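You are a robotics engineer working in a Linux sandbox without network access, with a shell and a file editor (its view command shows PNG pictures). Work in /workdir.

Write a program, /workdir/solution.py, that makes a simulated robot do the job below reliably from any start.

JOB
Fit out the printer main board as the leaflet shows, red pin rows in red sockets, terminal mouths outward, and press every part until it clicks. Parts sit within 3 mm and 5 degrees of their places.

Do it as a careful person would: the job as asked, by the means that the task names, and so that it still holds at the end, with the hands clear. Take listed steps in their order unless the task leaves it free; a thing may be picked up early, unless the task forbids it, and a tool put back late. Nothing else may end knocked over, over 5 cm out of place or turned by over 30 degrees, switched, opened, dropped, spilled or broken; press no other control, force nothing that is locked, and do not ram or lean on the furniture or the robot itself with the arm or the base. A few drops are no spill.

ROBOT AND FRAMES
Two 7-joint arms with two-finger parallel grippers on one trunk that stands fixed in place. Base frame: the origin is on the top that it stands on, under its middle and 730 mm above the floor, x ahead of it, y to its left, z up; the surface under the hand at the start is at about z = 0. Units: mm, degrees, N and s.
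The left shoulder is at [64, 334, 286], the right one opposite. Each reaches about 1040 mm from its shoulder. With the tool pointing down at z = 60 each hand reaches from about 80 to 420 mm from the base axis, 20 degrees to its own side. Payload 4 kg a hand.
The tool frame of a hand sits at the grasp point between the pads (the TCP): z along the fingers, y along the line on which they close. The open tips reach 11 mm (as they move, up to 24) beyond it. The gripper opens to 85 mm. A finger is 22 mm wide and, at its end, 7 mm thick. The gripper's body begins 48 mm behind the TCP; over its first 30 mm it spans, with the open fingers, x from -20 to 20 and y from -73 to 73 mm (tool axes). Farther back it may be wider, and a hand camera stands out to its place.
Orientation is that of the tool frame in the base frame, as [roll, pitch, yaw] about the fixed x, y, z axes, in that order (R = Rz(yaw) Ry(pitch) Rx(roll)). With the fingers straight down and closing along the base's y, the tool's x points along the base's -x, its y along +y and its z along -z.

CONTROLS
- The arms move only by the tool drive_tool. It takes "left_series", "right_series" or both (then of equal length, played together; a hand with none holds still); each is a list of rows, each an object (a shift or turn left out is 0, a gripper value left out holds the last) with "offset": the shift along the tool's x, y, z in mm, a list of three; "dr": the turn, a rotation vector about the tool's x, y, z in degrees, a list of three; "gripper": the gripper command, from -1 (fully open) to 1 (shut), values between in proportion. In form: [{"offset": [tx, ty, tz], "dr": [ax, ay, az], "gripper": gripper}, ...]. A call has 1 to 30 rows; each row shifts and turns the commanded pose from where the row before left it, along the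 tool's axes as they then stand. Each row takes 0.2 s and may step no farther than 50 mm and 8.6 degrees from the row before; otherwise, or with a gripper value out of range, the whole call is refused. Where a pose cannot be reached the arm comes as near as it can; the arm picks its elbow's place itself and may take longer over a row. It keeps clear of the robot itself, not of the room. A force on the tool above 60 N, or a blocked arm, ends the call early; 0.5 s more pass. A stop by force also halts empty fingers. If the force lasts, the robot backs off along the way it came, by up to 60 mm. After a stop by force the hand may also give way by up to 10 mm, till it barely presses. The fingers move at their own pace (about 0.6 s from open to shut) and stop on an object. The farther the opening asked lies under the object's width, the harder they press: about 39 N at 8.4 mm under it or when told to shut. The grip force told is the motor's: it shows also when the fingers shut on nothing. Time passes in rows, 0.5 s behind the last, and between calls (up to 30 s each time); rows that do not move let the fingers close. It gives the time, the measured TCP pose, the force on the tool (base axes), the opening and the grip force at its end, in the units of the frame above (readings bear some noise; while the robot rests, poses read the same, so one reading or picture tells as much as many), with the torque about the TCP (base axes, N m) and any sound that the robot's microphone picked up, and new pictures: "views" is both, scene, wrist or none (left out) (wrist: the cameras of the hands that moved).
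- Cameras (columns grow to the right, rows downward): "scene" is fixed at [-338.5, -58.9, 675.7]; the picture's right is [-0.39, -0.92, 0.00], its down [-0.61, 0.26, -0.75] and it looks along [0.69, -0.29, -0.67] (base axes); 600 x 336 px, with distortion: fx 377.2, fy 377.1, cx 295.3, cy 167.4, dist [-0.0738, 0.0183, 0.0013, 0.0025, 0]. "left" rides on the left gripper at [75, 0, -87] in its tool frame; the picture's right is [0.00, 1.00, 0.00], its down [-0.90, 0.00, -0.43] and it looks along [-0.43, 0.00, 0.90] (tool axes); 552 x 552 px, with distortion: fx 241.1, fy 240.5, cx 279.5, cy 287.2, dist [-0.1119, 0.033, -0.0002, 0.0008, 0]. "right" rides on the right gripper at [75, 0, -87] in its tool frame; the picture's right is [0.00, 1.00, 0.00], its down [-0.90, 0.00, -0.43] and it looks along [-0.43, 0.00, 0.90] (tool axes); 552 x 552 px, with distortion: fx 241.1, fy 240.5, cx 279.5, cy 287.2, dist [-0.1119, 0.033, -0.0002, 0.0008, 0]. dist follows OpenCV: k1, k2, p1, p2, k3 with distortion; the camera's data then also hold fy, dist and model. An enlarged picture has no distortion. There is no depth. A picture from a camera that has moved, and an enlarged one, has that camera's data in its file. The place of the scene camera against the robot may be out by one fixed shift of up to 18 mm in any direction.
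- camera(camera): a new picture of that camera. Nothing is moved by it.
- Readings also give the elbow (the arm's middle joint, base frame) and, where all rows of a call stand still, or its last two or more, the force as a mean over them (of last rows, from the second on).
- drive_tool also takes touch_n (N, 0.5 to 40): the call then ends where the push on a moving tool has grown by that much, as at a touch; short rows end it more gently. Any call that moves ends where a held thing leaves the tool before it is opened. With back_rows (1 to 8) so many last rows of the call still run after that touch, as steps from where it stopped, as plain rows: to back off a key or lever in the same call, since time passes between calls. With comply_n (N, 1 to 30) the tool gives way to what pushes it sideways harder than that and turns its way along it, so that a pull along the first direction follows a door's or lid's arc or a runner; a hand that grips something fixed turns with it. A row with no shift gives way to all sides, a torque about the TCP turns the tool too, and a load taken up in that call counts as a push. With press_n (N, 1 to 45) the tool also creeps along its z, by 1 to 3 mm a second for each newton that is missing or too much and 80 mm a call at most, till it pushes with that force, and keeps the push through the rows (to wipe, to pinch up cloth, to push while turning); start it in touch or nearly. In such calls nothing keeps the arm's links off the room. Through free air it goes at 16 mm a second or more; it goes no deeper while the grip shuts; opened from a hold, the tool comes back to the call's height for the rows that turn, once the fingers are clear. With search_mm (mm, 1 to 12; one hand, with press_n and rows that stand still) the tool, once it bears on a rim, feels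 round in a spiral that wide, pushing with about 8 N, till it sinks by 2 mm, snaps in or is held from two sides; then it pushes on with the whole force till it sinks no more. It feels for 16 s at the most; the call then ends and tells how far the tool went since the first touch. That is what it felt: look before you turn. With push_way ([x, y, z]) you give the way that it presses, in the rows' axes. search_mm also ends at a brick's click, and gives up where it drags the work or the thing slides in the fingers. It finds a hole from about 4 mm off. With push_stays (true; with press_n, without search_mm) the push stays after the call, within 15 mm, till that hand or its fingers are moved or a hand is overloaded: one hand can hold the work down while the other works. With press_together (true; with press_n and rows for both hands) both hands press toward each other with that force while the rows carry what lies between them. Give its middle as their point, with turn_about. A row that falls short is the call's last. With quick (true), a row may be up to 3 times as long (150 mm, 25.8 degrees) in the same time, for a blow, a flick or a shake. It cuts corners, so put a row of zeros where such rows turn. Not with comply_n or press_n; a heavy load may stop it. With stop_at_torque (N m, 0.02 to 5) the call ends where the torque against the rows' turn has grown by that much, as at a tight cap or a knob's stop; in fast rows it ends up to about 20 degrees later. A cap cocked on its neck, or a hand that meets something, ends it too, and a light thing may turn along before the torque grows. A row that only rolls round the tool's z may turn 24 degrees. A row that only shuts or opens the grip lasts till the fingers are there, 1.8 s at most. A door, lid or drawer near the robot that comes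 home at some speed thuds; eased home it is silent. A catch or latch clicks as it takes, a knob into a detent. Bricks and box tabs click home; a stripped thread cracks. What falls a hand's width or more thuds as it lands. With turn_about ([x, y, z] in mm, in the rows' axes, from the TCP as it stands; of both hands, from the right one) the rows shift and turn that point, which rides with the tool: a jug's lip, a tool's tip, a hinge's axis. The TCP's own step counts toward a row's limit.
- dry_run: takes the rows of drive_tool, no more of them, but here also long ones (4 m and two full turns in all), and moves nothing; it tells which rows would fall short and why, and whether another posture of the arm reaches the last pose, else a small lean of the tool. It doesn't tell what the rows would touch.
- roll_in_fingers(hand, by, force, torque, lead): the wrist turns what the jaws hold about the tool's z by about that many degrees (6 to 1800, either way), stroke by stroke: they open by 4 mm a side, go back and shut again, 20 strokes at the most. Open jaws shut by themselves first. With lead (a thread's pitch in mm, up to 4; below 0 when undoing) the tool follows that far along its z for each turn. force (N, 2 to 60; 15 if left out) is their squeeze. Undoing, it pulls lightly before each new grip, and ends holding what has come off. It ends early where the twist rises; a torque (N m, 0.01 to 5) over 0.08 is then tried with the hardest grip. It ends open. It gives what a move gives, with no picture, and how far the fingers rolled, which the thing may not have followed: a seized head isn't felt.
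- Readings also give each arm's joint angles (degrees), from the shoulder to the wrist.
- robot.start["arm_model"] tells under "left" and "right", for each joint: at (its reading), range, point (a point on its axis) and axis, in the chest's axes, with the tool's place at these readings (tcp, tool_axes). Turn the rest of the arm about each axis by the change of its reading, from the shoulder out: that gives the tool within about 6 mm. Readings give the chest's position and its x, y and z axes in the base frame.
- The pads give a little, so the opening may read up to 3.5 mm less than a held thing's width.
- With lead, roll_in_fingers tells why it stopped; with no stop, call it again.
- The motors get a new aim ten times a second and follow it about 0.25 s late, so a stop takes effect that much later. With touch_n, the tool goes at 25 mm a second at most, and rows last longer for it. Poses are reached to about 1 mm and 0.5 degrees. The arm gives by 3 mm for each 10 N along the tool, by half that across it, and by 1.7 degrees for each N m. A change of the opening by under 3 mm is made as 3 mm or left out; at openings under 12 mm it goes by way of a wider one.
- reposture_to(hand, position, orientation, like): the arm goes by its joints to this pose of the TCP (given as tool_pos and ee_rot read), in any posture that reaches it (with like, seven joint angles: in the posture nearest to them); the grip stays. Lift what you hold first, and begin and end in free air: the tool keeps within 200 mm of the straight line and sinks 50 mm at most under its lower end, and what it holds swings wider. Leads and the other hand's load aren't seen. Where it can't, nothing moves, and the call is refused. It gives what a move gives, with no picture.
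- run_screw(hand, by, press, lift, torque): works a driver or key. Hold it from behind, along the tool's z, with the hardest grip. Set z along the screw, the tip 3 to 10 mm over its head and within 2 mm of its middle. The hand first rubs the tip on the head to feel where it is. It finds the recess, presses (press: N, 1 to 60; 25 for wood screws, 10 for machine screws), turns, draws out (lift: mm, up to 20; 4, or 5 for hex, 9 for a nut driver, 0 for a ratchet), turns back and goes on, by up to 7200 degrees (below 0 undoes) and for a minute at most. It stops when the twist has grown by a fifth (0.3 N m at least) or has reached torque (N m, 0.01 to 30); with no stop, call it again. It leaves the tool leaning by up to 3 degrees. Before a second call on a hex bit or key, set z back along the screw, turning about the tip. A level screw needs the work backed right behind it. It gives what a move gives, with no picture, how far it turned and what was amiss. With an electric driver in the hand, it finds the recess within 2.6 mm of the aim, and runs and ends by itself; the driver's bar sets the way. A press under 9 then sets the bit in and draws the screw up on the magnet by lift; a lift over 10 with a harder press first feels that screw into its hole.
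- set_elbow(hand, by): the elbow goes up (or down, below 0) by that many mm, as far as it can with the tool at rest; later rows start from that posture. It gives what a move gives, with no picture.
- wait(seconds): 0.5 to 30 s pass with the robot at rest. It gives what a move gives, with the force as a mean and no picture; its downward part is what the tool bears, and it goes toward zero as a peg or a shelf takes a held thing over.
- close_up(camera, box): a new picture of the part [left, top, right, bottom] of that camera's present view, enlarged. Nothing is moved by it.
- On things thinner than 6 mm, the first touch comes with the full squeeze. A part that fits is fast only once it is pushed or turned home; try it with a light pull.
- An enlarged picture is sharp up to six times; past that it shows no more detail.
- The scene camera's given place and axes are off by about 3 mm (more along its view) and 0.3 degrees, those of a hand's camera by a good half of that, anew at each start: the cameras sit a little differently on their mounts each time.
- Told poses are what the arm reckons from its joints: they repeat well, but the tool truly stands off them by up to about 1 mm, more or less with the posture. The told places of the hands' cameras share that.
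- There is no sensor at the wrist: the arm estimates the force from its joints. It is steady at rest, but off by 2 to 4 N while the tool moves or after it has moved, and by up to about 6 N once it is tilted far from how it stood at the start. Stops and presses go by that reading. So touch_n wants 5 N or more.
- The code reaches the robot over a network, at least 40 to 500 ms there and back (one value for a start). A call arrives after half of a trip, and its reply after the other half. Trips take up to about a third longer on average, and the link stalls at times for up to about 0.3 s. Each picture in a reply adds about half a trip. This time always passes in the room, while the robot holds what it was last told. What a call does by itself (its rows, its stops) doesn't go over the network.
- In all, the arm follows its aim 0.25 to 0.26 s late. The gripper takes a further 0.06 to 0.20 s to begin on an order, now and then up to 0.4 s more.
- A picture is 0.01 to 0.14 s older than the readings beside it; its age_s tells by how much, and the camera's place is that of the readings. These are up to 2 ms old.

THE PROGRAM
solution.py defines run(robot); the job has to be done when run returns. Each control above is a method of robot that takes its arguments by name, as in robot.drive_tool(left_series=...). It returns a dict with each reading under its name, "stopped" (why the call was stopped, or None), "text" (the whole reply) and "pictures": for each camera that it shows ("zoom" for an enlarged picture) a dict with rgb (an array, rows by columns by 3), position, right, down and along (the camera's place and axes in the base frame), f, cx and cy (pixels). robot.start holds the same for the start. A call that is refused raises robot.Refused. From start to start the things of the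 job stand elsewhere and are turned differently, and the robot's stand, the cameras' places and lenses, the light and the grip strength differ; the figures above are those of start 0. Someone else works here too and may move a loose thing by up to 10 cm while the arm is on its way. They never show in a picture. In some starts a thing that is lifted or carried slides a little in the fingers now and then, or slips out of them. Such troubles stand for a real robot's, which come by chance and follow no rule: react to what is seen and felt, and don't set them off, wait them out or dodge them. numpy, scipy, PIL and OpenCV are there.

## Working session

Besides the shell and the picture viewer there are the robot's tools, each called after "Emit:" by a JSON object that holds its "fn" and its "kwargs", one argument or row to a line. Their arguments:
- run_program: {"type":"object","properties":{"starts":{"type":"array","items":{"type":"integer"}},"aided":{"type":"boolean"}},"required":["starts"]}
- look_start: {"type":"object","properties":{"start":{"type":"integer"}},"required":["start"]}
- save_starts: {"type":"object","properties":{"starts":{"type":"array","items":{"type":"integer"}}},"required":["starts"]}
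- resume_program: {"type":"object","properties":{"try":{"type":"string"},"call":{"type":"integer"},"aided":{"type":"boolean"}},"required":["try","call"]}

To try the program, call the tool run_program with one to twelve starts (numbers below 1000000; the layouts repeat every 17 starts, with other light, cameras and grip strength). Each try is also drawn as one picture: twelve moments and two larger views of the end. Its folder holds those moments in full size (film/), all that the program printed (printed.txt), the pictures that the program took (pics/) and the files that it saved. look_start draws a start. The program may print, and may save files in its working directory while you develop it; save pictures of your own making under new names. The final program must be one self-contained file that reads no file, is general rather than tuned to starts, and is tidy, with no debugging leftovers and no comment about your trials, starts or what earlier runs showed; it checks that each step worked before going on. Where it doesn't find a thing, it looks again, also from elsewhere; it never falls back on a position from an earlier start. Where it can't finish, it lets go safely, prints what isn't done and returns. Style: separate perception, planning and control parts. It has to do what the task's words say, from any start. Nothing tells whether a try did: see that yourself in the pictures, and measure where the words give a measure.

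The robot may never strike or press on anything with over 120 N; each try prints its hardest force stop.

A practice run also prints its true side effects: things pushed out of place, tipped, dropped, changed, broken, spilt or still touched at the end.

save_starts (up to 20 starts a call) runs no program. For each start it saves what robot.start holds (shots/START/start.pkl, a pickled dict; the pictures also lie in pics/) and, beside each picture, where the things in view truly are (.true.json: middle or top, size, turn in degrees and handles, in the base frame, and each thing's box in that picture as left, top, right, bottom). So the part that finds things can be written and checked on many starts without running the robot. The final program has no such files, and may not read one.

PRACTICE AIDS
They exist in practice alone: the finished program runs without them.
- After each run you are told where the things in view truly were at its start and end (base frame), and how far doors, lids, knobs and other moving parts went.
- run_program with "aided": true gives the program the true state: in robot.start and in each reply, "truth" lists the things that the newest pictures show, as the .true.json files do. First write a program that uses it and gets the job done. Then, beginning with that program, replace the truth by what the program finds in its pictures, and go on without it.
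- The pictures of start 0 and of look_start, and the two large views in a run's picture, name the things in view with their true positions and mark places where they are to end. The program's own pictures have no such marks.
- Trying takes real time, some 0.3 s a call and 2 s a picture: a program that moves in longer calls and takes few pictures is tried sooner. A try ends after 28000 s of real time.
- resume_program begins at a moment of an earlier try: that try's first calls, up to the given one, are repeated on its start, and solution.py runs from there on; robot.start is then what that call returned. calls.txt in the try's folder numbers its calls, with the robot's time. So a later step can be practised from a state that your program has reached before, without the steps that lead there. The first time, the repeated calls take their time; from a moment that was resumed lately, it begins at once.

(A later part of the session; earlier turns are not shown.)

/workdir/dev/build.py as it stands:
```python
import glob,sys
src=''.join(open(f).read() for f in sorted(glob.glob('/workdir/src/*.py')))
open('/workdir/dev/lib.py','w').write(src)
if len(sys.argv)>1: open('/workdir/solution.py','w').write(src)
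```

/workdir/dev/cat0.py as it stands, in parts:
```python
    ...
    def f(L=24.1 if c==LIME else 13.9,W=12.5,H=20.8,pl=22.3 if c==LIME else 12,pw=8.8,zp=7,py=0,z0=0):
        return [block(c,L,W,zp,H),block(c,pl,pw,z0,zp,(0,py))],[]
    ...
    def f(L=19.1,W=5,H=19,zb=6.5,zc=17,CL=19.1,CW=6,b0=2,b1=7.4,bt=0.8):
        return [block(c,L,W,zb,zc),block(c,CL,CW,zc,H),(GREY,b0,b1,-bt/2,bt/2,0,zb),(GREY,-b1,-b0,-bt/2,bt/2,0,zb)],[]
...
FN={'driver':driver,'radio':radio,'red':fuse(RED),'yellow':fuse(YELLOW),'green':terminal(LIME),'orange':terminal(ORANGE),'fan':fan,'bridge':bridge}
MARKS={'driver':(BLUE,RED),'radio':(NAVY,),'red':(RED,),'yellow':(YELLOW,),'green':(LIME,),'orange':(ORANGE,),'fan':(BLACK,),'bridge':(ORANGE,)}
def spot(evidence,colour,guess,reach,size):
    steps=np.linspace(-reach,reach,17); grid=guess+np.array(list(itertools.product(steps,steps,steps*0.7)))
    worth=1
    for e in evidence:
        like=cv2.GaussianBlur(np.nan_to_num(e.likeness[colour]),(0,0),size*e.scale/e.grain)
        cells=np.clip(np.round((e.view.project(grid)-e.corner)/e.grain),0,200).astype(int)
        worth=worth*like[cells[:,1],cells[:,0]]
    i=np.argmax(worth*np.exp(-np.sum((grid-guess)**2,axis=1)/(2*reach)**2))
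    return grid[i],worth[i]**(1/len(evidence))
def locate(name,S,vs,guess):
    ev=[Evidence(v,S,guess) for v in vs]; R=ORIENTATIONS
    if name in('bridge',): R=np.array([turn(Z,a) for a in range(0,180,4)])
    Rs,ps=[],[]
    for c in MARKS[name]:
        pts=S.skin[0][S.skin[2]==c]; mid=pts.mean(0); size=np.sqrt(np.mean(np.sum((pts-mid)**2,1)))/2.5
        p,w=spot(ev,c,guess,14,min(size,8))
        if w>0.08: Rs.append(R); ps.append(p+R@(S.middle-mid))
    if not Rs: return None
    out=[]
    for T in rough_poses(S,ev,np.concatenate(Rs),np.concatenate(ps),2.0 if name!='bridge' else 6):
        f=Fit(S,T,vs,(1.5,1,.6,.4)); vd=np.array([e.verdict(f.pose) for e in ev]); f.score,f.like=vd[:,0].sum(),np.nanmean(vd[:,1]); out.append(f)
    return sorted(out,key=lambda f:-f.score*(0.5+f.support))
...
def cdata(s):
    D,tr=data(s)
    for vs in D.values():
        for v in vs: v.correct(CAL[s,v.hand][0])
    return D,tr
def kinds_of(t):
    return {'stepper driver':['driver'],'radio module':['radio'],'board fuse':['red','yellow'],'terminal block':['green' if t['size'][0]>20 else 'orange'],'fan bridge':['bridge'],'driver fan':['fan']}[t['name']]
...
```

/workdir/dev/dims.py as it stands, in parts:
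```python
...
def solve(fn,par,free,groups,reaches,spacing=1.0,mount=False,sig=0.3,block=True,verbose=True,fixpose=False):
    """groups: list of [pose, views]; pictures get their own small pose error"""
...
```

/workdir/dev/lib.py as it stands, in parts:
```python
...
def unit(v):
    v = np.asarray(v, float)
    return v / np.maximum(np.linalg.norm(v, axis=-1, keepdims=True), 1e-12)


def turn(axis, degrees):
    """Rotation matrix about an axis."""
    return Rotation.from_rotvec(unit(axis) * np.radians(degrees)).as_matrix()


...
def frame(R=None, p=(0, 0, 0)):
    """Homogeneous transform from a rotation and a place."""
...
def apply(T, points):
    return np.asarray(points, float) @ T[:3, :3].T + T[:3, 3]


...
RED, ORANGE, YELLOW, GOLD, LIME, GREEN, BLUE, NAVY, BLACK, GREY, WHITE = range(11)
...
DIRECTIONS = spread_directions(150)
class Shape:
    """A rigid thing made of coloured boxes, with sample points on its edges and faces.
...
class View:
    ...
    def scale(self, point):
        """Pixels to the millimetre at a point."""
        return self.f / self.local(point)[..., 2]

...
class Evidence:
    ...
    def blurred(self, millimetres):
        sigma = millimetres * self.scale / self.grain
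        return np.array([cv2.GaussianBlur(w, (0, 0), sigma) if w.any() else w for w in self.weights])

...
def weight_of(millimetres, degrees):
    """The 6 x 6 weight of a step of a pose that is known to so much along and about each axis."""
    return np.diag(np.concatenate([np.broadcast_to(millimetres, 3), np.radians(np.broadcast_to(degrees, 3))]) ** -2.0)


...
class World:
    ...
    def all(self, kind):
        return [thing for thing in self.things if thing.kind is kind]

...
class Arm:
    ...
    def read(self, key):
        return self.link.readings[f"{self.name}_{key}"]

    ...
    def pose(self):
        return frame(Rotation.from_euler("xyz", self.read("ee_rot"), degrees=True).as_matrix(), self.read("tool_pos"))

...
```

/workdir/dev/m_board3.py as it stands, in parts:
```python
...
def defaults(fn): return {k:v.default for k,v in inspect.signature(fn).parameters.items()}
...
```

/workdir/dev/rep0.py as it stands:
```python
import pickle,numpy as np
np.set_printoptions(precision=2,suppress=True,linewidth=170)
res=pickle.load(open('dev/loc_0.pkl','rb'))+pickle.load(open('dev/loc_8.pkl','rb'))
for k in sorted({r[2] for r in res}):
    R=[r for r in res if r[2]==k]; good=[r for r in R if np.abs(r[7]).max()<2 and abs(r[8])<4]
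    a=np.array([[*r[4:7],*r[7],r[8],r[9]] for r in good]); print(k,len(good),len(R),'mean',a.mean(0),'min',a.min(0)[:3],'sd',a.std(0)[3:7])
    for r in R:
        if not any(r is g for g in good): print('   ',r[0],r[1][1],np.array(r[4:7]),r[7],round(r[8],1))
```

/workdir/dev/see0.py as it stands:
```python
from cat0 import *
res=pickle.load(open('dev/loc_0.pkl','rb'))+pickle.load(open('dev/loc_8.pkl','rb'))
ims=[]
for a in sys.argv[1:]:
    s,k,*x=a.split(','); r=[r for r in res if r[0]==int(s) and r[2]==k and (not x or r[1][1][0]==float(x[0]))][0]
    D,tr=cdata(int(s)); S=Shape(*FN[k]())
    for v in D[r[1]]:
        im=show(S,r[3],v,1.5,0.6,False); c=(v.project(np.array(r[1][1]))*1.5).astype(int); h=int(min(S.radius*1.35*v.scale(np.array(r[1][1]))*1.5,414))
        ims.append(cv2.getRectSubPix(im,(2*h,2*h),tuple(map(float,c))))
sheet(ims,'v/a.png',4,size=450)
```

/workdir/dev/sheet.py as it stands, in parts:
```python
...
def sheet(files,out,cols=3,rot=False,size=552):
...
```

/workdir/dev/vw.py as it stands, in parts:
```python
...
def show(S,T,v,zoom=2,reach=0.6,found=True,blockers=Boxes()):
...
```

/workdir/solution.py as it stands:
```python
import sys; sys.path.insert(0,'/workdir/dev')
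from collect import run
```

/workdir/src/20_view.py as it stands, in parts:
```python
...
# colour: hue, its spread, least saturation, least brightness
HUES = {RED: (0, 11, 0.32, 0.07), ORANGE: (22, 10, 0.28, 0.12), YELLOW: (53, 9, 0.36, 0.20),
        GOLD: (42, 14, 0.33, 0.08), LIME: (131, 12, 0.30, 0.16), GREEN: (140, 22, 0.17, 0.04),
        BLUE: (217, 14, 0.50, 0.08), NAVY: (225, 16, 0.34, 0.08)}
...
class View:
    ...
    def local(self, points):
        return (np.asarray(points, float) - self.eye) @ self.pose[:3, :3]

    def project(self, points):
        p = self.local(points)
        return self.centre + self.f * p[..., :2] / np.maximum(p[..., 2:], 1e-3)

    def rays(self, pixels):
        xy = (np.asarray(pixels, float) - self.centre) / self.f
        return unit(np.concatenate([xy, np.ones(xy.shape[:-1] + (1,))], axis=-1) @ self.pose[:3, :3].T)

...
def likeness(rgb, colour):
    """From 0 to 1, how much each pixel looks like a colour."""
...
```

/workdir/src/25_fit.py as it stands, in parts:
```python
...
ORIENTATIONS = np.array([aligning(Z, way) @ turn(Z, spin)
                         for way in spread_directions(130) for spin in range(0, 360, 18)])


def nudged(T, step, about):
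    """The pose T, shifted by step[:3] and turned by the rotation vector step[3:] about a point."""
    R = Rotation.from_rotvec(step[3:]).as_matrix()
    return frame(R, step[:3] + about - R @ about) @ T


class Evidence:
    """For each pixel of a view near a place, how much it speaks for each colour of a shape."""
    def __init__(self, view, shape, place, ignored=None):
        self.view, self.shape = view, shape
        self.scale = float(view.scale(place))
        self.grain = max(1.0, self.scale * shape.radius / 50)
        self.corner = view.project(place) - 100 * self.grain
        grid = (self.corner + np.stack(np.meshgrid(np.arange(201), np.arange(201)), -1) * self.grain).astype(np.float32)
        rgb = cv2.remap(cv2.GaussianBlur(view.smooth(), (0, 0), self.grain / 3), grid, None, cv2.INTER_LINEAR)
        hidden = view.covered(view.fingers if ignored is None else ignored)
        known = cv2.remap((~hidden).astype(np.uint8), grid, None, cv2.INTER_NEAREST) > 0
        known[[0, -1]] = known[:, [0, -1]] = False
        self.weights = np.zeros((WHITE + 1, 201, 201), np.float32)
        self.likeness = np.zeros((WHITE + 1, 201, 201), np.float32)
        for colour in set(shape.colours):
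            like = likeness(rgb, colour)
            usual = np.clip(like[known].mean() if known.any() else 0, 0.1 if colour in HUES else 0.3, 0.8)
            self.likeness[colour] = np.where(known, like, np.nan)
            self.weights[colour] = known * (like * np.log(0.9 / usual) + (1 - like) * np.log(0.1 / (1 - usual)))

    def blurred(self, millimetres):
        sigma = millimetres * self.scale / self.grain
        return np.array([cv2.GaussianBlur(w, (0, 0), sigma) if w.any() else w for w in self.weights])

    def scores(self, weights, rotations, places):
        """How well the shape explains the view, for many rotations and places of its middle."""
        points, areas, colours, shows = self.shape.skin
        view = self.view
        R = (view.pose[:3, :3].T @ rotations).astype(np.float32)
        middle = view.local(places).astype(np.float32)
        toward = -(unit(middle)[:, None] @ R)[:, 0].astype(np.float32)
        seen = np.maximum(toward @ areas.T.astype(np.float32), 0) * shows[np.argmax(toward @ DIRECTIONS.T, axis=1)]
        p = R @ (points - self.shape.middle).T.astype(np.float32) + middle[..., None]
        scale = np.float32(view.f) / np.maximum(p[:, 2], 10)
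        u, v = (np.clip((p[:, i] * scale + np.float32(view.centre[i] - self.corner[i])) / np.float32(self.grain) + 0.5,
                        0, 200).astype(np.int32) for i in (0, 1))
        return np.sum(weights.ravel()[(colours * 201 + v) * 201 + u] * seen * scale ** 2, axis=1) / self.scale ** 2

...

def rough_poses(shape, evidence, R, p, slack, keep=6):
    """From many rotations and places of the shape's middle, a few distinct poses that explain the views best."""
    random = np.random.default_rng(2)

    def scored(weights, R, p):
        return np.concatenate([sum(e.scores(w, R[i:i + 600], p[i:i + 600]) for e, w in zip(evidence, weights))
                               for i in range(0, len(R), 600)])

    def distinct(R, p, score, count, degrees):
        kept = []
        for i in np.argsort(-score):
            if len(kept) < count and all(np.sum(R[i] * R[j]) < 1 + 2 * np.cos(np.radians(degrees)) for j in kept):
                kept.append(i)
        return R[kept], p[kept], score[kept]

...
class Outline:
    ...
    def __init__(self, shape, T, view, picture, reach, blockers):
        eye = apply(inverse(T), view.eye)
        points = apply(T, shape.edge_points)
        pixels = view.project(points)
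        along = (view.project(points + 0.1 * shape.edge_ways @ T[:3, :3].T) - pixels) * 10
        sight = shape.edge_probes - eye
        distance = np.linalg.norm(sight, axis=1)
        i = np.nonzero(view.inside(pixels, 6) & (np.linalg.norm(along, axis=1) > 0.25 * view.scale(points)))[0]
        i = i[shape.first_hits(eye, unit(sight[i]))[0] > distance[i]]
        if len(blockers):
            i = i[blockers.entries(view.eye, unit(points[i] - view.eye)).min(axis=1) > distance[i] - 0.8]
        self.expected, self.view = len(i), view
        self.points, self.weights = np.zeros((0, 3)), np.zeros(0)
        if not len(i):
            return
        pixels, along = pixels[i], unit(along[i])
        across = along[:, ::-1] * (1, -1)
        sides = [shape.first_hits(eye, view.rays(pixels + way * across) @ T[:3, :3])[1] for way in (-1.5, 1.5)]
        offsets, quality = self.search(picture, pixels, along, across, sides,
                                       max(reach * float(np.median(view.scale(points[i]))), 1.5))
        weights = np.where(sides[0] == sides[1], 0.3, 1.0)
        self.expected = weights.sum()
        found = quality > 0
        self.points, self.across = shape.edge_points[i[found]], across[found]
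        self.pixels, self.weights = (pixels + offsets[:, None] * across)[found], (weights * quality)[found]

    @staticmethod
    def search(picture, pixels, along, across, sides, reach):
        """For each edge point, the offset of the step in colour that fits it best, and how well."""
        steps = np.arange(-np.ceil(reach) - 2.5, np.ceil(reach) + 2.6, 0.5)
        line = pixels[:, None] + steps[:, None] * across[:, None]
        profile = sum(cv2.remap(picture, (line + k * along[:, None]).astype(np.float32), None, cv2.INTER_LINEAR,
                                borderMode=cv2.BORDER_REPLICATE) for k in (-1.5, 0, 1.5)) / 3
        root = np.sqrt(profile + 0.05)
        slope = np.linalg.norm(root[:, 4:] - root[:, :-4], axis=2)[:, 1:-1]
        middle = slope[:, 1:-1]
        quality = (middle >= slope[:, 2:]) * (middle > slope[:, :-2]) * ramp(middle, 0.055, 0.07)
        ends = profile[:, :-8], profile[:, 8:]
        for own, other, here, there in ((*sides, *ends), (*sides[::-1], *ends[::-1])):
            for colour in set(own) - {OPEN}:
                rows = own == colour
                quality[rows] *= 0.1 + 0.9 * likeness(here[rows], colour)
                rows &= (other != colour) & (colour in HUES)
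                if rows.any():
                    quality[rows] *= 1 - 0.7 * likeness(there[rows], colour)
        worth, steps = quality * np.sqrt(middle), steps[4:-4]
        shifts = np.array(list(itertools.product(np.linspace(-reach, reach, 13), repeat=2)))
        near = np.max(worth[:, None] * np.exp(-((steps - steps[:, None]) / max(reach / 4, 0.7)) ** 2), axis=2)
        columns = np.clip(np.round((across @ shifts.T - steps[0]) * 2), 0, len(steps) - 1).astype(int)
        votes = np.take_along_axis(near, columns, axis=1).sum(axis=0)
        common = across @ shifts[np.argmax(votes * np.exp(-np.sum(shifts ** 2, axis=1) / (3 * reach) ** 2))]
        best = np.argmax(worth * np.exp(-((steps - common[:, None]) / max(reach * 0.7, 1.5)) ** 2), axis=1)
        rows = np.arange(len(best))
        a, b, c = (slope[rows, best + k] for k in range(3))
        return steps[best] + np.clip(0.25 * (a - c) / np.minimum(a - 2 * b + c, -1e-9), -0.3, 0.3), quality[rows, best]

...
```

```bash
cd /workdir && export OMP_NUM_THREADS=1 && python3 - <<'EOF'
s=open('src/25_fit.py').read()
s=s.replace('''    def scores(self, weights, rotations, places):
        """How well the shape explains the view, for many rotations and places of its middle."""
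        points, areas, colours, shows = self.shape.skin
        view = self.view
        R = (view.pose[:3, :3].T @ rotations).astype(np.float32)
        middle = view.local(places).astype(np.float32)
        toward = -(unit(middle)[:, None] @ R)[:, 0].astype(np.float32)
        seen = np.maximum(toward @ areas.T.astype(np.float32), 0) * shows[np.argmax(toward @ DIRECTIONS.T, axis=1)]
''','''    def patch(self, colour, place, radius):
        """The pixel in the middle of a colour's patch of about a radius near a place, and the patch's area."""
        like, cells = np.nan_to_num(self.likeness[colour]), np.stack(np.meshgrid(np.arange(201), np.arange(201)), -1)
        middle, cell = (self.view.project(place) - self.corner) / self.grain, self.grain / self.scale
        for _ in range(8):
            mass = like * (np.linalg.norm(cells - middle, axis=2) * cell < radius) + 1e-9
            middle = np.tensordot(mass, cells, 2) / mass.sum()
        return self.corner + middle * self.grain, mass.sum() * cell ** 2

    def showing(self, rotations, places):
        """How large each point of the shape's skin shows, for many rotations and places."""
        _, areas, _, shows = self.shape.skin
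        toward = (unit(self.view.eye - places)[..., None, :] @ rotations)[:, 0].astype(np.float32)
        return np.maximum(toward @ areas.T.astype(np.float32), 0) * shows[np.argmax(toward @ DIRECTIONS.T, axis=1)]

    def scores(self, weights, rotations, places):
        """How well the shape explains the view, for many rotations and places of its middle."""
        points, _, colours, _ = self.shape.skin
        view, seen = self.view, self.showing(rotations, places)
        R = (view.pose[:3, :3].T @ rotations).astype(np.float32)
        middle = view.local(places).astype(np.float32)
''')
s=s.replace('''def rough_poses(shape, evidence, R, p, slack, keep=6):''','''def centred_on(colour, shape, evidence, rotations, place):
    """For each rotation, where the shape's middle is if its colour makes the patch that is seen near a place."""
    points, _, colours, _ = shape.skin
    own = points[colours == colour] - shape.middle
    radius = 1.1 * np.linalg.norm(own - own.mean(axis=0), axis=1).max()
    A, b = np.eye(3) * 0.01, np.tile(place * 0.01, (len(rotations), 1))
    for e in evidence:
        pixel, area = e.patch(colour, place, radius)
        if area > 6:
            seen = e.showing(rotations, place)[:, colours == colour] + 1e-6
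            offsets = (rotations @ (seen @ own / seen.sum(axis=1, keepdims=True))[..., None])[..., 0]
            across = np.eye(3) - np.outer(*[e.view.rays(pixel)] * 2)
            A, b = A + across, b + (e.view.eye - offsets) @ across
    return b @ np.linalg.inv(A)


def rough_poses(shape, evidence, R, p, slack, keep=6, alike=(np.eye(3),)):''')
s=s.replace('''        kept = []
        for i in np.argsort(-score):
            if len(kept) < count and all(np.sum(R[i] * R[j]) < 1 + 2 * np.cos(np.radians(degrees)) for j in kept):
                kept.append(i)
''','''        kept, left = [], np.argsort(-score)
        while len(kept) < count and len(left):
            kept.append(left[0])
            nearness = np.einsum("nij,kij->nk", R[left], R[left[0]] @ np.array(alike)).max(axis=1)
            left = left[(nearness < 1 + 2 * np.cos(np.radians(degrees))) | (np.linalg.norm(p[left] - p[left[0]], axis=1) > size / 3)]
''')
open('src/25_fit.py','w').write(s)
s=open('src/20_view.py').read()
s=s.replace("LIME: (131, 12, 0.30, 0.16)","LIME: (129, 12, 0.28, 0.07)").replace("ORANGE: (22, 10, 0.28, 0.12)","ORANGE: (22, 10, 0.28, 0.08)")
open('src/20_view.py','w').write(s)
s=open('dev/cat0.py').read()
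a=s.index('def spot'); b=s.index('    out=[]')
s=s[:a]+'''ALIKE={k:[turn(Z,a) for a in range(0,360,n)] for k,n in dict(driver=360,radio=360,red=180,yellow=180,green=180,orange=180,fan=90,bridge=180).items()}
def locate(name,S,vs,guess):
    ev=[Evidence(v,S,guess) for v in vs]; R=ORIENTATIONS
    if name in('bridge',): R=np.array([turn(Z,a) for a in range(0,180,4)])
    Rs,ps=[],[]
    for c in MARKS[name]:
        Rs.append(R); ps.append(centred_on(c,S,ev,R,guess))
'''+s[b:].replace("2.0 if name!='bridge' else 6)","1.5 if name!='bridge' else 4,6,ALIKE[name])")
open('dev/cat0.py','w').write(s)
s=open('dev/rep0.py').read().replace("    a=np.array([[*r[4:7]","    if good: a=np.array([[*r[4:7]")
open('dev/rep0.py','w').write(s)
EOF
python3 dev/build.py; (python3 dev/cat0.py 0 1 2 3 4 5 6 7 > v/o1.txt 2>&1 &  python3 dev/cat0.py 8 10 11 12 13 14 15 16 > v/o2.txt 2>&1; wait); cat v/o1.txt v/o2.txt; python3 dev/rep0.py
```

```text
bridge 5 17 mean [21294.75     0.92     0.74     0.54    -0.37    -0.02     1.25     0.39] min [20268.23     0.88     0.5 ] sd [0.71 0.59 0.66 1.36]
    0 (81.0, -180.0, 26.0) [19899.16     0.93     0.35] [-0.53 -1.8  -5.78] 3.8
    2 (81.0, -180.0, 26.0) [16919.66     0.88     0.3 ] [ -1.63  -3.13 -12.61] 9.7
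    3 (81.0, -180.0, 26.0) [19412.38     0.91     0.45] [-0.65 -2.54 -5.33] 2.9
    3 (81.0, -181.0, 26.0) [18479.55     0.9      0.52] [-0.05 -0.26 -9.4 ] 9.2
    4 (76.0, -168.0, 26.0) [19925.28     0.88     0.34] [3.13 0.45 5.93] 6.3
    6 (81.0, -180.0, 26.0) [20154.58     0.93     0.71] [ 2.24 -3.24  0.59] 0.8
    8 (81.0, -180.0, 26.0) [19760.6      0.92     0.72] [ 3.28 -3.05 -0.39] 0.7
    10 (81.0, -180.0, 26.0) [19407.88     0.95     0.46] [  0.54  -3.92 -14.12] 5.5
    13 (85.0, -176.0, 26.0) [18995.12     0.91     0.49] [ 3.21 -1.37 -0.21] 2.2
    14 (116.0, -160.0, 26.0) [16944.11     0.89     0.46] [  0.32  -2.18 -11.31] 8.9
    15 (81.0, -180.0, 26.0) [18229.08     0.92     0.3 ] [-0.1  -2.73 -8.44] 5.7
    16 (81.0, -180.0, 26.0) [17501.6      0.83     0.36] [ 5.17 -5.86 -2.5 ] 7.7
driver 70 81 mean [887.46   0.83   0.55   0.11  -0.06   0.78   0.2    1.38] min [379.67   0.69   0.23] sd [0.82 0.78 0.6  0.53]
    2 (152.0, -77.0, 19.0) [578.21   0.72   0.22] [-0.65 -0.64  4.42] -0.2
    2 (253.0, -85.0, 12.0) [1135.87    0.9     0.61] [-0.57 -0.65  2.05] 0.2
    3 (173.0, 8.0, 9.0) [146.57   0.64   0.23] [ 2.38 -1.14 -2.49] -7.4
    4 (-17.0, -148.0, 12.0) [-229.79    0.37    0.13] [1.18 0.3  1.28] 7.1
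    5 (110.0, 19.0, 9.0) [437.4    0.73   0.47] [ 0.81  0.55 -0.06] -4.7
    7 (16.0, -179.0, 7.0) [-292.98    0.28    0.05] [ 1.8  -0.15 -6.33] -26.1
    8 (213.0, -131.0, 19.0) [561.04   0.71   0.24] [-0.46  1.25  2.55] 0.2
    11 (137.0, -27.0, 19.0) [655.54   0.78   0.55] [-2.07 -2.08  0.97] 0.5
    11 (175.0, -44.0, 19.0) [499.62   0.72   0.35] [-2.67  0.35  0.81] -1.1
    13 (60.0, -223.0, 11.0) [-525.74    0.35    0.05] [ 1.86 -0.6  -1.27] -33.8
    15 (111.0, -40.0, 19.0) [607.34   0.71   0.23] [-0.03 -1.77  3.44] 0.3
fan 10 16 mean [2827.04    0.95    0.51   -0.83    0.08   -1.02    0.69    0.57] min [2436.15    0.89    0.34] sd [0.58 0.6  0.45 0.31]
    0 (227.0, -397.0, 15.0) [2876.04    0.97    0.31] [-0.67  2.13 -1.94] -1.6
    2 (150.0, -313.0, 17.0) [2807.28    0.94    0.28] [-2.23 -1.37 -4.08] -4.4
    3 (232.0, -447.0, 7.0) [2701.49    0.9     0.47] [ 0.2   1.25 -0.58] 179.6
    4 (260.0, -435.0, 15.0) [1864.82    0.93    0.16] [ 2.09  4.57 -2.44] 157.0
    6 (357.0, -326.0, 19.0) [1086.57    0.92    0.23] [-1.19  5.12 -4.9 ] 150.1
    14 (261.0, -393.0, 14.0) [2624.48    0.95    0.25] [-1.09  0.04 -3.57] -0.5
green 11 16 mean [1865.02    0.91    0.52   -0.21   -0.23   -0.49   -0.29    0.7 ] min [1220.92    0.77    0.23] sd [0.76 0.55 0.7  0.93]
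    0 (303.0, -386.0, 19.0) [2061.27    0.95    0.57] [-0.61  0.37 -2.29] -0.4
    1 (209.0, -350.0, 19.0) [2048.74    0.94    0.27] [-1.73 -0.28 -2.75] -4.9
    3 (326.0, -411.0, 19.0) [1934.43    0.92    0.5 ] [-0.68 -0.91 -2.5 ] 6.5
    8 (366.0, -305.0, 19.0) [1263.05    0.84    0.35] [-0.14 -2.46  0.78] -56.2
    11 (226.0, -337.0, 19.0) [2006.04    0.93    0.39] [-0.28 -1.42 -1.43] -5.8
orange 13 16 mean [1357.39    0.98    0.52   -0.26   -0.31   -0.55    0.35    0.7 ] min [1039.72    0.94    0.35] sd [0.52 0.57 0.78 1.25]
    0 (339.0, -335.0, 19.0) [1375.02    0.95    0.43] [-0.66 -0.52 -2.76] 2.4
    8 (181.0, -398.0, 7.0) [1396.5     0.99    0.29] [-0.13 -0.85 -2.36] 0.6
    13 (165.0, -344.0, 7.0) [725.15   0.83   0.11] [8.48 5.37 5.72] -29.2
radio 13 16 mean [1807.19    0.84    0.63   -0.23   -0.03    0.31    0.2     1.2 ] min [942.5    0.71   0.44] sd [0.89 0.69 0.49 0.43]
    4 (106.0, -96.0, 19.0) [502.49   0.66   0.31] [ 2.68  0.68 -1.65] 12.4
    14 (198.0, -136.0, 19.0) [-1000.4      0.04     0.  ] [-2.24 -0.93 -1.73] 97.8
    16 (207.0, -177.0, 19.0) [-1096.08     0.05     0.  ] [-1.93  0.28 -1.95] 83.2
red 5 17 mean [932.92   0.9    0.34  -0.06  -0.48  -0.73  -0.84   1.34] min [890.63   0.87   0.21] sd [0.72 0.48 0.66 1.46]
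    1 (445.0, -253.0, 2.0) [637.68   0.82   0.25] [ 1.33  0.86 -4.55] 17.4
    2 (412.0, -314.0, 14.0) [830.03   0.85   0.28] [-0.37 -0.37 -1.02] -15.7
    3 (320.0, -186.0, 14.0) [818.65   0.87   0.41] [ 1.3  -1.34 -2.81] 2.0
    3 (320.0, -187.0, 14.0) [851.58   0.89   0.39] [ 1.87  0.26 -1.96] 7.8
    5 (270.0, -469.0, 2.0) [778.27   0.85   0.25] [-1.22  0.09 -0.58] -9.4
    6 (399.0, -353.0, 14.0) [826.3    0.89   0.17] [-4.34  6.61 -0.24] 18.6
    7 (341.0, -185.0, 14.0) [820.4    0.86   0.26] [-1.7  -1.06 -1.69] 4.7
    8 (384.0, -254.0, 14.0) [1019.9     0.96    0.7 ] [-0.   -0.72 -3.06] -3.0
    10 (309.0, -185.0, 14.0) [798.44   0.87   0.26] [-0.1  -2.03 -2.46] 8.5
    12 (267.0, -464.0, 2.0) [947.34   0.92   0.27] [-0.47  0.08  1.64] 33.3
    15 (401.0, -226.0, 2.0) [1024.35    0.91    0.24] [-1.86  6.59 -2.15] 6.3
    16 (372.0, -324.0, 14.0) [763.82   0.83   0.4 ] [ 0.55 -1.31 -2.17] -11.1
yellow 5 16 mean [884.28   0.89   0.42  -0.01  -0.13  -0.43   0.11   1.26] min [717.33   0.83   0.28] sd [0.59 0.92 0.92 1.3 ]
    2 (230.0, -418.0, 2.0) [815.75   0.89   0.23] [ 2.93 -5.9  -4.01] 4.1
    3 (232.0, -326.0, 14.0) [745.9    0.81   0.2 ] [-2.18  1.09 -5.54] 3.6
    4 (339.0, -319.0, 14.0) [547.59   0.79   0.2 ] [-0.42  0.54 -0.33] -25.6
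    6 (343.0, -171.0, 2.0) [680.26   0.84   0.38] [ 0.79 -0.51 -3.38] -7.2
    7 (375.0, -346.0, 14.0) [624.38   0.8    0.22] [-2.52 -0.83 -3.66] -1.6
    10 (388.0, -328.0, 14.0) [626.     0.9    0.29] [-5.34 -5.45 -4.81] -55.4
    11 (207.0, -382.0, 2.0) [582.51   0.84   0.3 ] [-2.37 -1.06 -4.61] 5.0
    12 (274.0, -385.0, 14.0) [602.1    0.85   0.3 ] [-3.62  1.8  -3.34] -28.0
    13 (320.0, -243.0, 14.0) [552.49   0.78   0.29] [ 1.36  1.09 -1.43] 14.9
    14 (230.0, -292.0, 14.0) [614.55   0.86   0.12] [ 3.85  0.81 -2.4 ] -44.7
    15 (366.0, -372.0, 14.0) [776.07   0.85   0.33] [-1.08 -0.19 -0.95] 7.0
```

```bash
cd /workdir && export OMP_NUM_THREADS=1 && sed -i 's/show(S,r\[3\],v,1.5,0.6,False)/draw(S,r[3],v,1.5)/; s/^ims=\[\]/ims=[]/' dev/see0.py && python3 dev/see0.py 0,green 8,red 13,yellow 10,bridge 4,fan 8,driver,213
```

```text
(no output)
```

View /workdir/v/a.png

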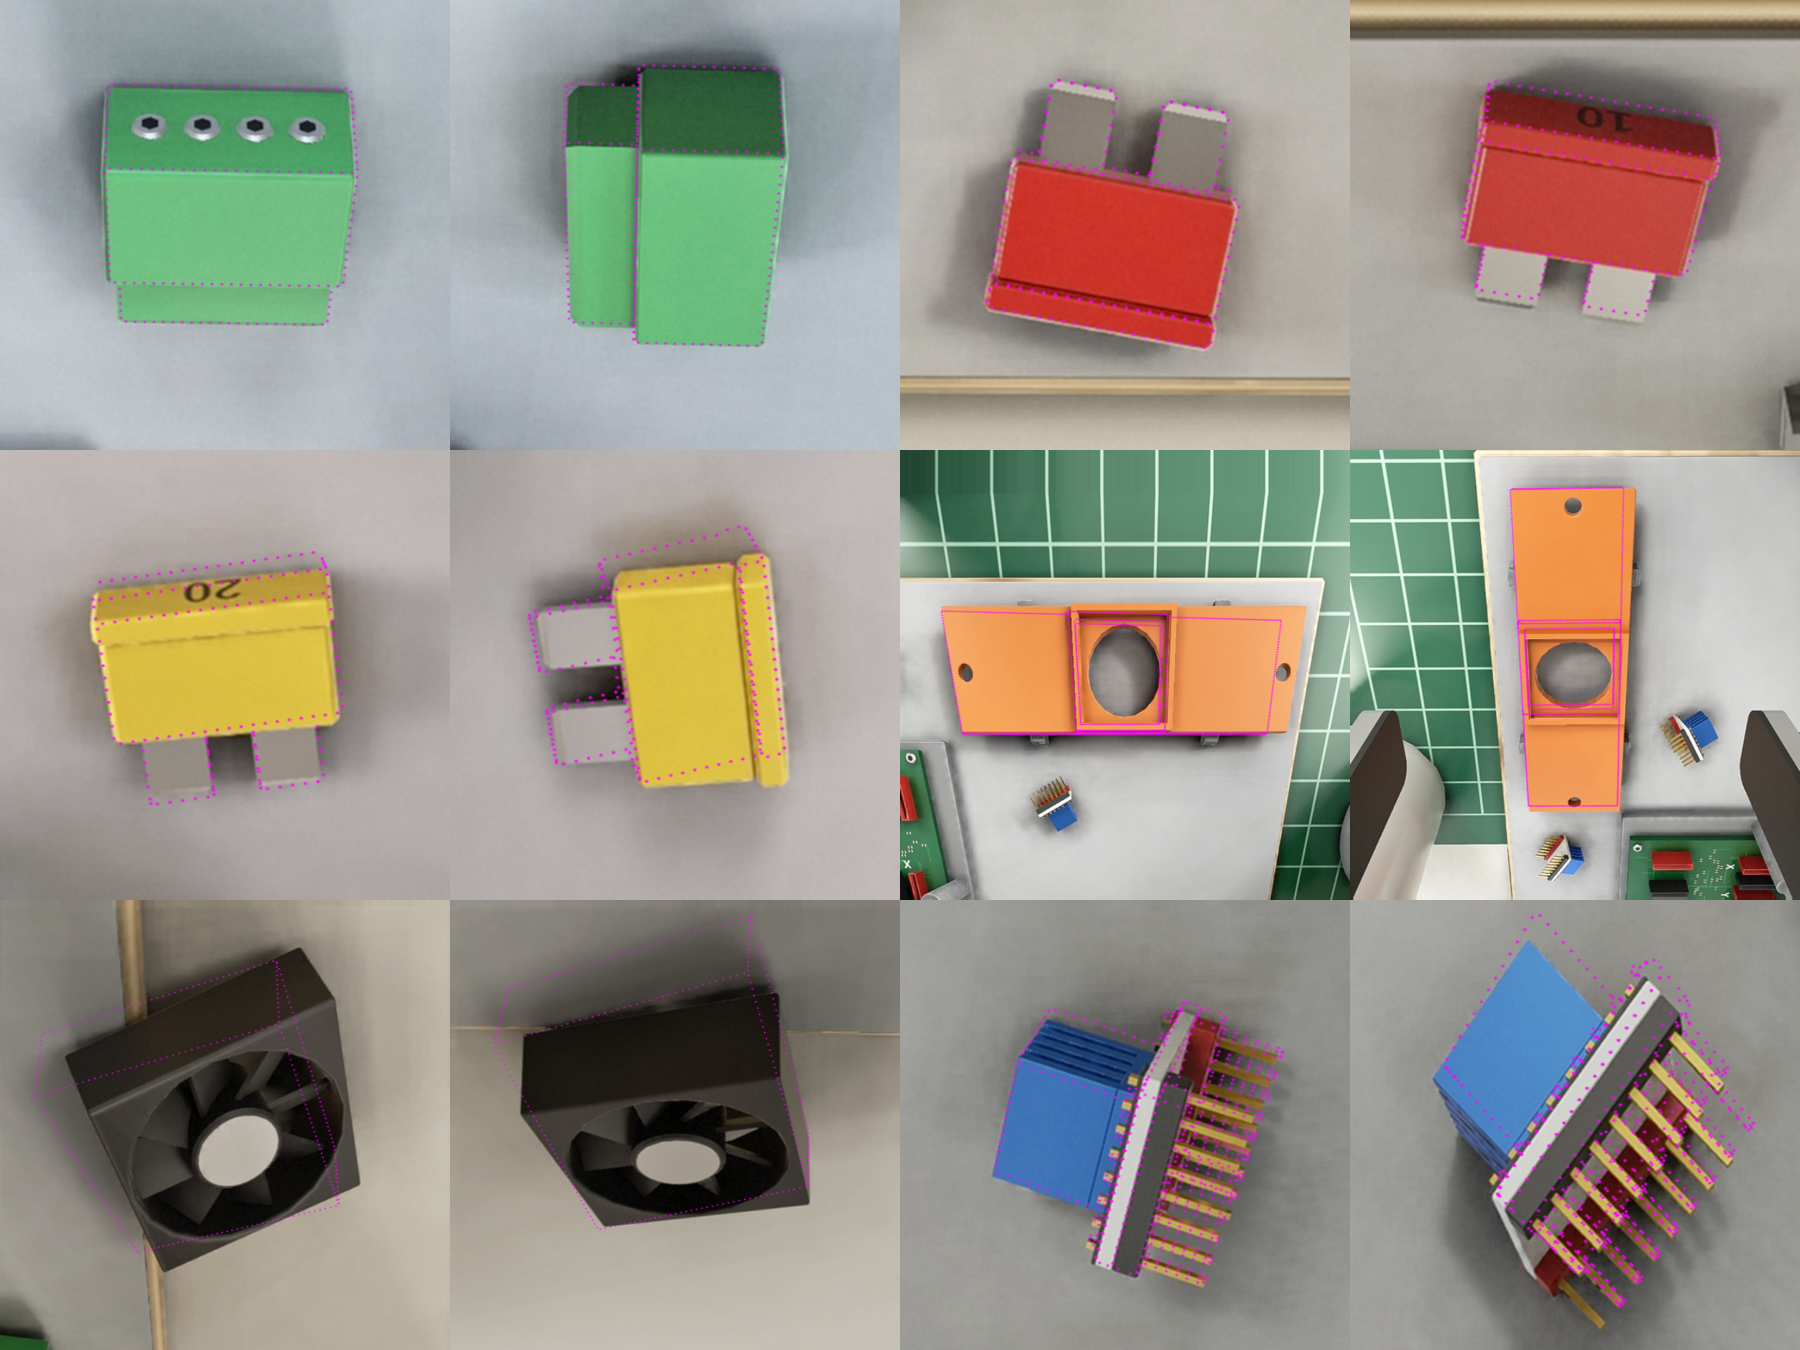

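```bash
cd /workdir && export OMP_NUM_THREADS=1 && python3 - <<'EOF'
s=open('src/25_fit.py').read()
old=s[s.index("            usual = np.clip(like[known]"):s.index("    def blurred")]
s=s.replace(old,'''            for_it, against = WORTH.get(colour, (2, 2))
            self.likeness[colour] = np.where(known, like, np.nan)
            self.weights[colour] = known * (like * for_it - (1 - like) * against)

''')
s=s.replace('''def nudged(''','''WORTH = {BLACK: (1, 1.2), GREY: (0.1, 0.6), WHITE: (0.2, 1)}     # of a pixel that has, or lacks, such a common colour


def nudged(''',1).replace("range(0, 360, 18)])\n\n\nWORTH","range(0, 360, 18)])\nWORTH")
s=s.replace('''        offsets, quality = self.search(picture, pixels, along, across, sides,
                                       max(reach * float(np.median(view.scale(points[i]))), 1.5))
        weights = np.where(sides[0] == sides[1], 0.3, 1.0)
''','''        weights = np.where(sides[0] == sides[1], 0.3, 1.0)
        weights *= np.where((sides[0] == GOLD) | (sides[1] == GOLD), 0.2 if reach < 1 else 0.01, 1)
        offsets, quality = self.search(picture, pixels, along, across, sides, weights,
                                       max(reach * float(np.median(view.scale(points[i]))), 1.5))
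''')
s=s.replace("def search(picture, pixels, along, across, sides, reach):","def search(picture, pixels, along, across, sides, weights, reach):")
s=s.replace("votes = np.take_along_axis(near, columns, axis=1).sum(axis=0)","votes = weights @ np.take_along_axis(near, columns, axis=1)")
open('src/25_fit.py','w').write(s)
s=open('dev/cat0.py').read()
s=s.replace("(1.5,1,.6,.4)","(S.radius/5,S.radius/7,1.5,1,.6,.4)")
open('dev/cat0.py','w').write(s)
s=open('dev/rep0.py').read().replace("np.abs(r[7]).max()<2 and abs(r[8])<4","np.abs(r[7]).max()<3.2 and abs(r[8])<4")
open('dev/rep0.py','w').write(s)
EOF
cat > dev/go0.sh <<'EOF'
python3 dev/build.py; (python3 dev/cat0.py 0 1 2 3 4 5 6 7 > v/o1.txt 2>&1 &  python3 dev/cat0.py 8 10 11 12 13 14 15 16 > v/o2.txt 2>&1; wait); cat v/o1.txt v/o2.txt; python3 dev/rep0.py
EOF
time bash dev/go0.sh
```

```text
bridge 16 17 mean [27127.83     0.91     0.78     0.53    -0.29    -0.01     0.47     1.43] min [22644.7      0.83     0.53] sd [0.64 0.7  0.51 0.27]
    2 (81.0, -180.0, 26.0) [23383.2      0.87     0.65] [ 0.06 -1.11 -1.2 ] 4.2
driver 77 81 mean [809.28   0.84   0.58   0.05  -0.16   0.85   0.03   1.98] min [225.71   0.65   0.24] sd [0.81 0.8  0.63 0.56]
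    3 (173.0, 8.0, 9.0) [190.35   0.64   0.43] [ 1.73 -1.22 -0.68] -5.0
    4 (-17.0, -148.0, 12.0) [-138.63    0.36    0.13] [0.64 1.06 4.27] 5.7
    7 (16.0, -179.0, 7.0) [-222.54    0.31    0.1 ] [-0.77 -2.91 -3.86] -9.6
    13 (60.0, -223.0, 11.0) [-432.28    0.34    0.07] [ 2.1  -1.89 -6.06] -34.2
fan 12 16 mean [3099.94    0.96    0.54   -0.46   -0.44   -0.97    0.53    0.73] min [2724.16    0.92    0.48] sd [0.6 0.7 0.6 0.4]
    4 (260.0, -435.0, 15.0) [2868.58    0.93    0.32] [ 0.26  1.56 -1.16] 147.5
    5 (170.0, -369.0, 7.0) [2528.61    0.82    0.42] [-0.71 -0.39 -1.91] 169.8
    6 (357.0, -326.0, 19.0) [2803.65    0.91    0.31] [-3.49  1.73 -5.42] 149.1
    7 (244.0, -354.0, 19.0) [2638.25    0.91    0.33] [-3.24 -0.52 -2.39] 0.9
green 11 16 mean [1906.82    0.92    0.53   -0.42   -0.26   -0.56   -0.89    0.89] min [1155.9     0.76    0.18] sd [0.74 0.49 0.92 0.47]
    1 (209.0, -350.0, 19.0) [2105.9     0.94    0.29] [-2.18 -0.57 -2.52] 61.0
    3 (326.0, -411.0, 19.0) [1827.81    0.9     0.42] [-0.72 -1.18 -2.84] 55.7
    8 (366.0, -305.0, 19.0) [1231.15    0.84    0.39] [-0.92 -1.85  0.77] -56.1
    11 (226.0, -337.0, 19.0) [2128.7     0.95    0.5 ] [ 0.19 -1.   -0.79] -5.0
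    13 (368.0, -256.0, 19.0) [1878.35    0.93    0.18] [ 0.55  1.27 -3.51] 1.0
orange 15 16 mean [1412.22    0.98    0.5    -0.24   -0.37   -0.7     0.47    0.8 ] min [1026.71    0.94    0.29] sd [0.41 0.58 1.1  1.19]
    13 (165.0, -344.0, 7.0) [1196.6     0.83    0.14] [10.28  5.97  8.08] 17.4
radio 14 16 mean [1520.41    0.83    0.64   -0.11    0.02    0.31    0.26    2.23] min [597.37   0.69   0.43] sd [0.98 0.68 0.49 0.48]
    14 (198.0, -136.0, 19.0) [-861.75    0.01    0.  ] [-0.33  1.16 -0.61] 103.9
    16 (207.0, -177.0, 19.0) [-914.27    0.01    0.  ] [-0.82  1.06 -0.95] 89.5
red 6 17 mean [814.74   0.9    0.42   0.01  -0.33  -1.34  -1.96   1.56] min [685.75   0.86   0.27] sd [0.86 0.89 1.06 1.59]
    0 (205.0, -341.0, 14.0) [815.88   0.9    0.4 ] [-0.6   0.26 -1.63] 9.0
    1 (445.0, -253.0, 2.0) [659.72   0.89   0.2 ] [-3.83 -7.74 -3.6 ] 15.6
    2 (412.0, -314.0, 14.0) [703.07   0.85   0.27] [-5.73  2.48 -0.76] 10.6
    3 (320.0, -187.0, 14.0) [794.3    0.9    0.39] [ 1.49 -0.1  -1.55] 10.8
    4 (406.0, -305.0, 14.0) [795.8    0.92   0.32] [-6.38 -2.81  0.37] 12.2
    6 (399.0, -353.0, 14.0) [716.1    0.89   0.21] [-4.55  6.72  0.07] 34.6
    7 (341.0, -185.0, 14.0) [735.38   0.89   0.14] [-8.71 -2.93 -1.13] 19.7
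    10 (309.0, -185.0, 14.0) [806.56   0.91   0.45] [ 0.26 -1.22 -1.18] 7.6
    12 (267.0, -464.0, 2.0) [775.53   0.88   0.24] [ 4.68 -1.12 -2.84] -29.8
    14 (353.0, -334.0, 14.0) [710.02   0.83   0.24] [-0.42  0.56 -2.38] 4.4
    15 (401.0, -226.0, 2.0) [805.9    0.84   0.31] [ 0.72 -0.45 -2.52] 14.6
yellow 7 16 mean [744.74   0.86   0.39   0.23  -0.03  -0.85   0.3    1.59] min [479.74   0.75   0.26] sd [0.64 1.   0.71 1.71]
    1 (393.0, -329.0, 14.0) [583.78   0.8    0.37] [-0.18  0.02 -0.16] 4.8
    2 (230.0, -418.0, 2.0) [725.5    0.85   0.37] [-1.2  -0.69 -2.81] 9.6
    3 (232.0, -326.0, 14.0) [747.26   0.85   0.25] [-1.03  0.2  -6.66] -17.6
    4 (339.0, -319.0, 14.0) [438.22   0.65   0.16] [ 5.13 -3.44  1.48] 22.2
    6 (343.0, -171.0, 2.0) [659.62   0.85   0.48] [ 0.47 -0.06 -2.27] -14.4
    7 (375.0, -346.0, 14.0) [517.09   0.77   0.35] [-2.6  -2.13 -4.32] -2.1
    10 (388.0, -328.0, 14.0) [429.4    0.77   0.28] [-2.54  1.61 -5.99] 0.4
    11 (207.0, -382.0, 2.0) [150.49   0.6    0.06] [-7.76  7.59 -9.88] 2.9
    12 (274.0, -385.0, 14.0) [499.6    0.8    0.25] [-4.48  0.71 -4.89] -31.9
real	2m43.273s
user	4m55.004s
sys	0m15.797s
```

```bash
cd /workdir && export OMP_NUM_THREADS=1 && cat > dev/dim2.py <<'EOF'
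from cat0 import *
def instances(kind,tilt,n=10,starts=STARTS):
    S=Shape(*FN[kind]()); out=[]
    for s in starts:
        D,tr=cdata(s)
        for tag,vs in D.items():
            if not isinstance(tag,tuple) or len(vs)<2 or tag[0]=='orange cloth': continue
            t=[t for t in tr if (t['name'],tuple(t['centre']))==tag][0]; c=np.array(t['centre'])
            if kind not in kinds_of(t) or t['tilt']!=tilt or vs[0].hand!=vs[1].hand: continue
            ev=[Evidence(v,S,c) for v in vs]
            R=np.array([turn(Z,t['yaw']+a)@turn(ax,sg*tilt) for a in(0,90,180,270) for sg in (1,-1) for ax in ([X] if kind!='driver' else [Y])])
            if kind in('fan','bridge'): R=R[:1]
            p=centred_on(MARKS[kind][0],S,ev,R,c); sc=sum(e.scores(e.blurred(.5),R,p) for e in ev)-30*np.linalg.norm(p-c,axis=1)**2*(kind in('red','yellow')); i=sc.argmax()
            if sc[i]<100: continue
            T=frame(R[i],(p[i] if kind not in ('fan','bridge') else c)-R[i]@S.middle); f=Fit(S,T,vs,(3,2,1,.6,.4),prior=(T,weight_of(3,1.0)))
            out.append((f.support,s,f.pose,vs))
    out.sort(key=lambda o:-o[0]); print(kind,[(o[1],round(o[0],2)) for o in out]); return [[o[2],o[3]] for o in out[:n]]
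if __name__=='__main__':
  for a in sys.argv[1:]:
    kind,tilt,free=a.split(':'); G=instances(kind,int(tilt),8); fn=FN[kind]
    par,Ts,E,N,S=solve(fn,defaults(fn),free.split(','),G,[1,.7,.5,.35],1.0 if kind not in('fan','bridge') else 3,False,0.5,verbose=False)
    print(kind,' '.join('%s=%.2f'%(k,par[k]) for k in free.split(',')),'tilts',np.array([np.degrees(np.arccos(T[2,2])) for T in Ts]),'z',np.array([apply(T,S.middle)[2] for T in Ts]),flush=True)
    pickle.dump((par,[(T,g[1]) for T,g in zip(Ts,G)][:4]),open('dev/dim_%s.pkl'%kind,'wb'))
EOF
(python3 dev/dim2.py red:87:L,W,H,zb,zc,CL,CW,b0,b1,bt green:90:L,W,H,pl,pw,zp,py fan:0:L,H radio:0:zh,zp,zt,W,L,cw,cl,H,cy > v/o1.txt 2>&1 & python3 dev/dim2.py yellow:87:L,W,H,zb,zc,CL,CW,b0,b1,bt orange:90:L,W,H,pl,pw,zp,py bridge:0:L,W,zp,H,P,I driver:104:zh,zp,zt,W,L,hw,hl,stub,sw,sl,H > v/o2.txt 2>&1; wait); cat v/o1.txt v/o2.txt | cut -c1-330
```

```text
/workdir/dev/dims.py:63: RuntimeWarning: invalid value encountered in sqrt
  sd=np.sqrt(np.diag(np.linalg.pinv(r.jac.T@r.jac)))
red [(8, 0.66), (3, 0.52), (3, 0.52), (11, 0.38), (14, 0.32), (4, 0.3), (12, 0.3), (13, 0.23), (16, 0.21), (5, 0.16), (1, 0.16), (2, 0.16), (6, 0.11), (15, 0.11), (10, 0.1), (7, 0.06)]
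red L=18.43 W=4.79 H=18.93 zb=6.80 zc=16.87 CL=18.73 CW=6.37 b0=1.96 b1=7.37 bt=0.12 tilts [87.19 87.56 88.09 86.96 87.69 89.03 88.54 88.3 ] z [11.91 13.01 12.83 14.27 10.34 13.42 -1.96 12.24]
green [(16, 0.69), (11, 0.63), (10, 0.57), (8, 0.56), (0, 0.56), (12, 0.53), (5, 0.52), (14, 0.45), (15, 0.4), (3, 0.3), (4, 0.25), (13, 0.21), (1, 0.18)]
green L=24.02 W=12.86 H=20.58 pl=22.31 pw=8.90 zp=6.91 py=0.17 tilts [91.04 90.95 90.09 89.85 90.13 91.62 90.33 89.77] z [19.68 18.35 17.4  18.18 17.46 18.75 19.27 19.19]
fan [(16, 0.62), (11, 0.62), (12, 0.59), (15, 0.57), (8, 0.48), (3, 0.46), (10, 0.45), (13, 0.44), (1, 0.44), (6, 0.27), (7, 0.26)]
fan L=39.84 H=13.73 tilts [0.61 0.92 0.3  0.43 0.08 0.45 0.36 0.34] z [18.71  6.13  7.84  7.42 17.92  6.66 18.77 18.73]
radio [(8, 0.84), (15, 0.74), (2, 0.63), (13, 0.61), (11, 0.57), (6, 0.53), (1, 0.44), (12, 0.33), (3, 0.31)]
radio zh=6.13 zp=8.45 zt=10.25 W=25.70 L=33.73 cw=13.93 cl=16.87 H=13.21 cy=-0.49 tilts [0.5  0.29 0.26 0.5  0.33 0.46 0.6  0.33] z [19.12 19.93 19.95 19.04 19.51 19.99 18.38 18.69]
/workdir/dev/dims.py:63: RuntimeWarning: invalid value encountered in sqrt
  sd=np.sqrt(np.diag(np.linalg.pinv(r.jac.T@r.jac)))
yellow [(16, 0.5), (15, 0.42), (1, 0.41), (2, 0.4), (8, 0.38), (14, 0.32), (6, 0.27), (13, 0.27), (12, 0.21), (5, 0.2), (3, 0.19), (7, 0.18), (10, 0.14), (4, 0.11), (11, 0.06)]
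yellow L=18.62 W=3.67 H=18.96 zb=6.50 zc=16.54 CL=18.81 CW=5.47 b0=1.95 b1=7.28 bt=0.76 tilts [87.51 86.73 88.31 91.26 86.62 95.96 88.44 86.63] z [14.21 14.25 14.84  1.93 13.56 12.87  0.9  14.91]
orange [(11, 0.73), (6, 0.67), (14, 0.58), (4, 0.58), (10, 0.54), (5, 0.54), (0, 0.51), (15, 0.46), (7, 0.44), (1, 0.42), (12, 0.38), (2, 0.34), (8, 0.26), (13, 0.16)]
orange L=13.79 W=12.54 H=20.51 pl=12.07 pw=9.15 zp=6.85 py=0.16 tilts [90.57 90.44 89.89 92.06 90.31 88.98 92.53 90.38] z [17.72 19.87  5.6  21.03  7.93 19.14 16.84  6.21]
bridge [(11, 0.87), (0, 0.86), (6, 0.84), (3, 0.84), (8, 0.83), (15, 0.83), (10, 0.81), (3, 0.8), (7, 0.8), (12, 0.79), (16, 0.78), (13, 0.74), (5, 0.72), (2, 0.71), (1, 0.67), (14, 0.67), (4, 0.53)]
bridge L=163.93 W=47.80 zp=4.78 H=8.94 P=46.85 I=42.00 tilts [0.54 0.28 0.59 0.12 0.56 0.21 0.25 0.05] z [25.76 25.86 26.69 26.14 25.85 26.5  25.74 26.21]
driver [(16, 0.79), (15, 0.77), (11, 0.77), (11, 0.75), (8, 0.75), (13, 0.75), (5, 0.74), (0, 0.73), (8, 0.72), (12, 0.72), (15, 0.71), (5, 0.71), (2, 0.71), (6, 0.7), (10, 0.69), (1, 0.67), (7, 0.67), (15, 0.67), (1, 0.66), (16, 0.66), (4, 0.65), (10, 0.64), (10, 0.62), (3, 0.62), (5, 0.62), (8, 0.6), (15, 0.6), (10, 0.59), (1,
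driver zh=6.03 zp=8.48 zt=10.07 W=15.07 L=20.24 hw=2.33 hl=20.21 stub=1.37 sw=9.10 sl=12.95 H=21.99 tilts [104.3  104.46 104.21 104.45 104.42 104.56 104.42 104.39] z [20.25 20.22 19.56 19.81 19.47 19.59 20.11  8.  ]
```

```bash
cd /workdir && export OMP_NUM_THREADS=1 && cat > dev/dbg.py <<'EOF'
from dim2 import *
ims=[]
for kind,starts in(('red',[8,7,10]),('yellow',[16,11,3])):
  S=Shape(*FN[kind](L=18.5,W=4.5,CL=19,CW=6),0.6)
  for s in starts:
    (T,vs),=instances(kind,87,1,[s]); T=Fit(S,T,vs).pose
    for v in vs:
        im=show(S,T,v,2.2,1.0,True); m=apply(T,S.middle); c=(v.project(m)*2.2); h=int(S.radius*1.3*v.scale(m)*2.2)
        ims.append(cv2.getRectSubPix(im,(2*h,2*h),tuple(map(float,c))))
sheet(ims,'v/a.png',4,size=480)
EOF
python3 dev/dbg.py
```

```text
red [(8, 0.66)]
red [(7, 0.06)]
red [(10, 0.1)]
yellow [(16, 0.5)]
yellow [(11, 0.06)]
yellow [(3, 0.19)]
```

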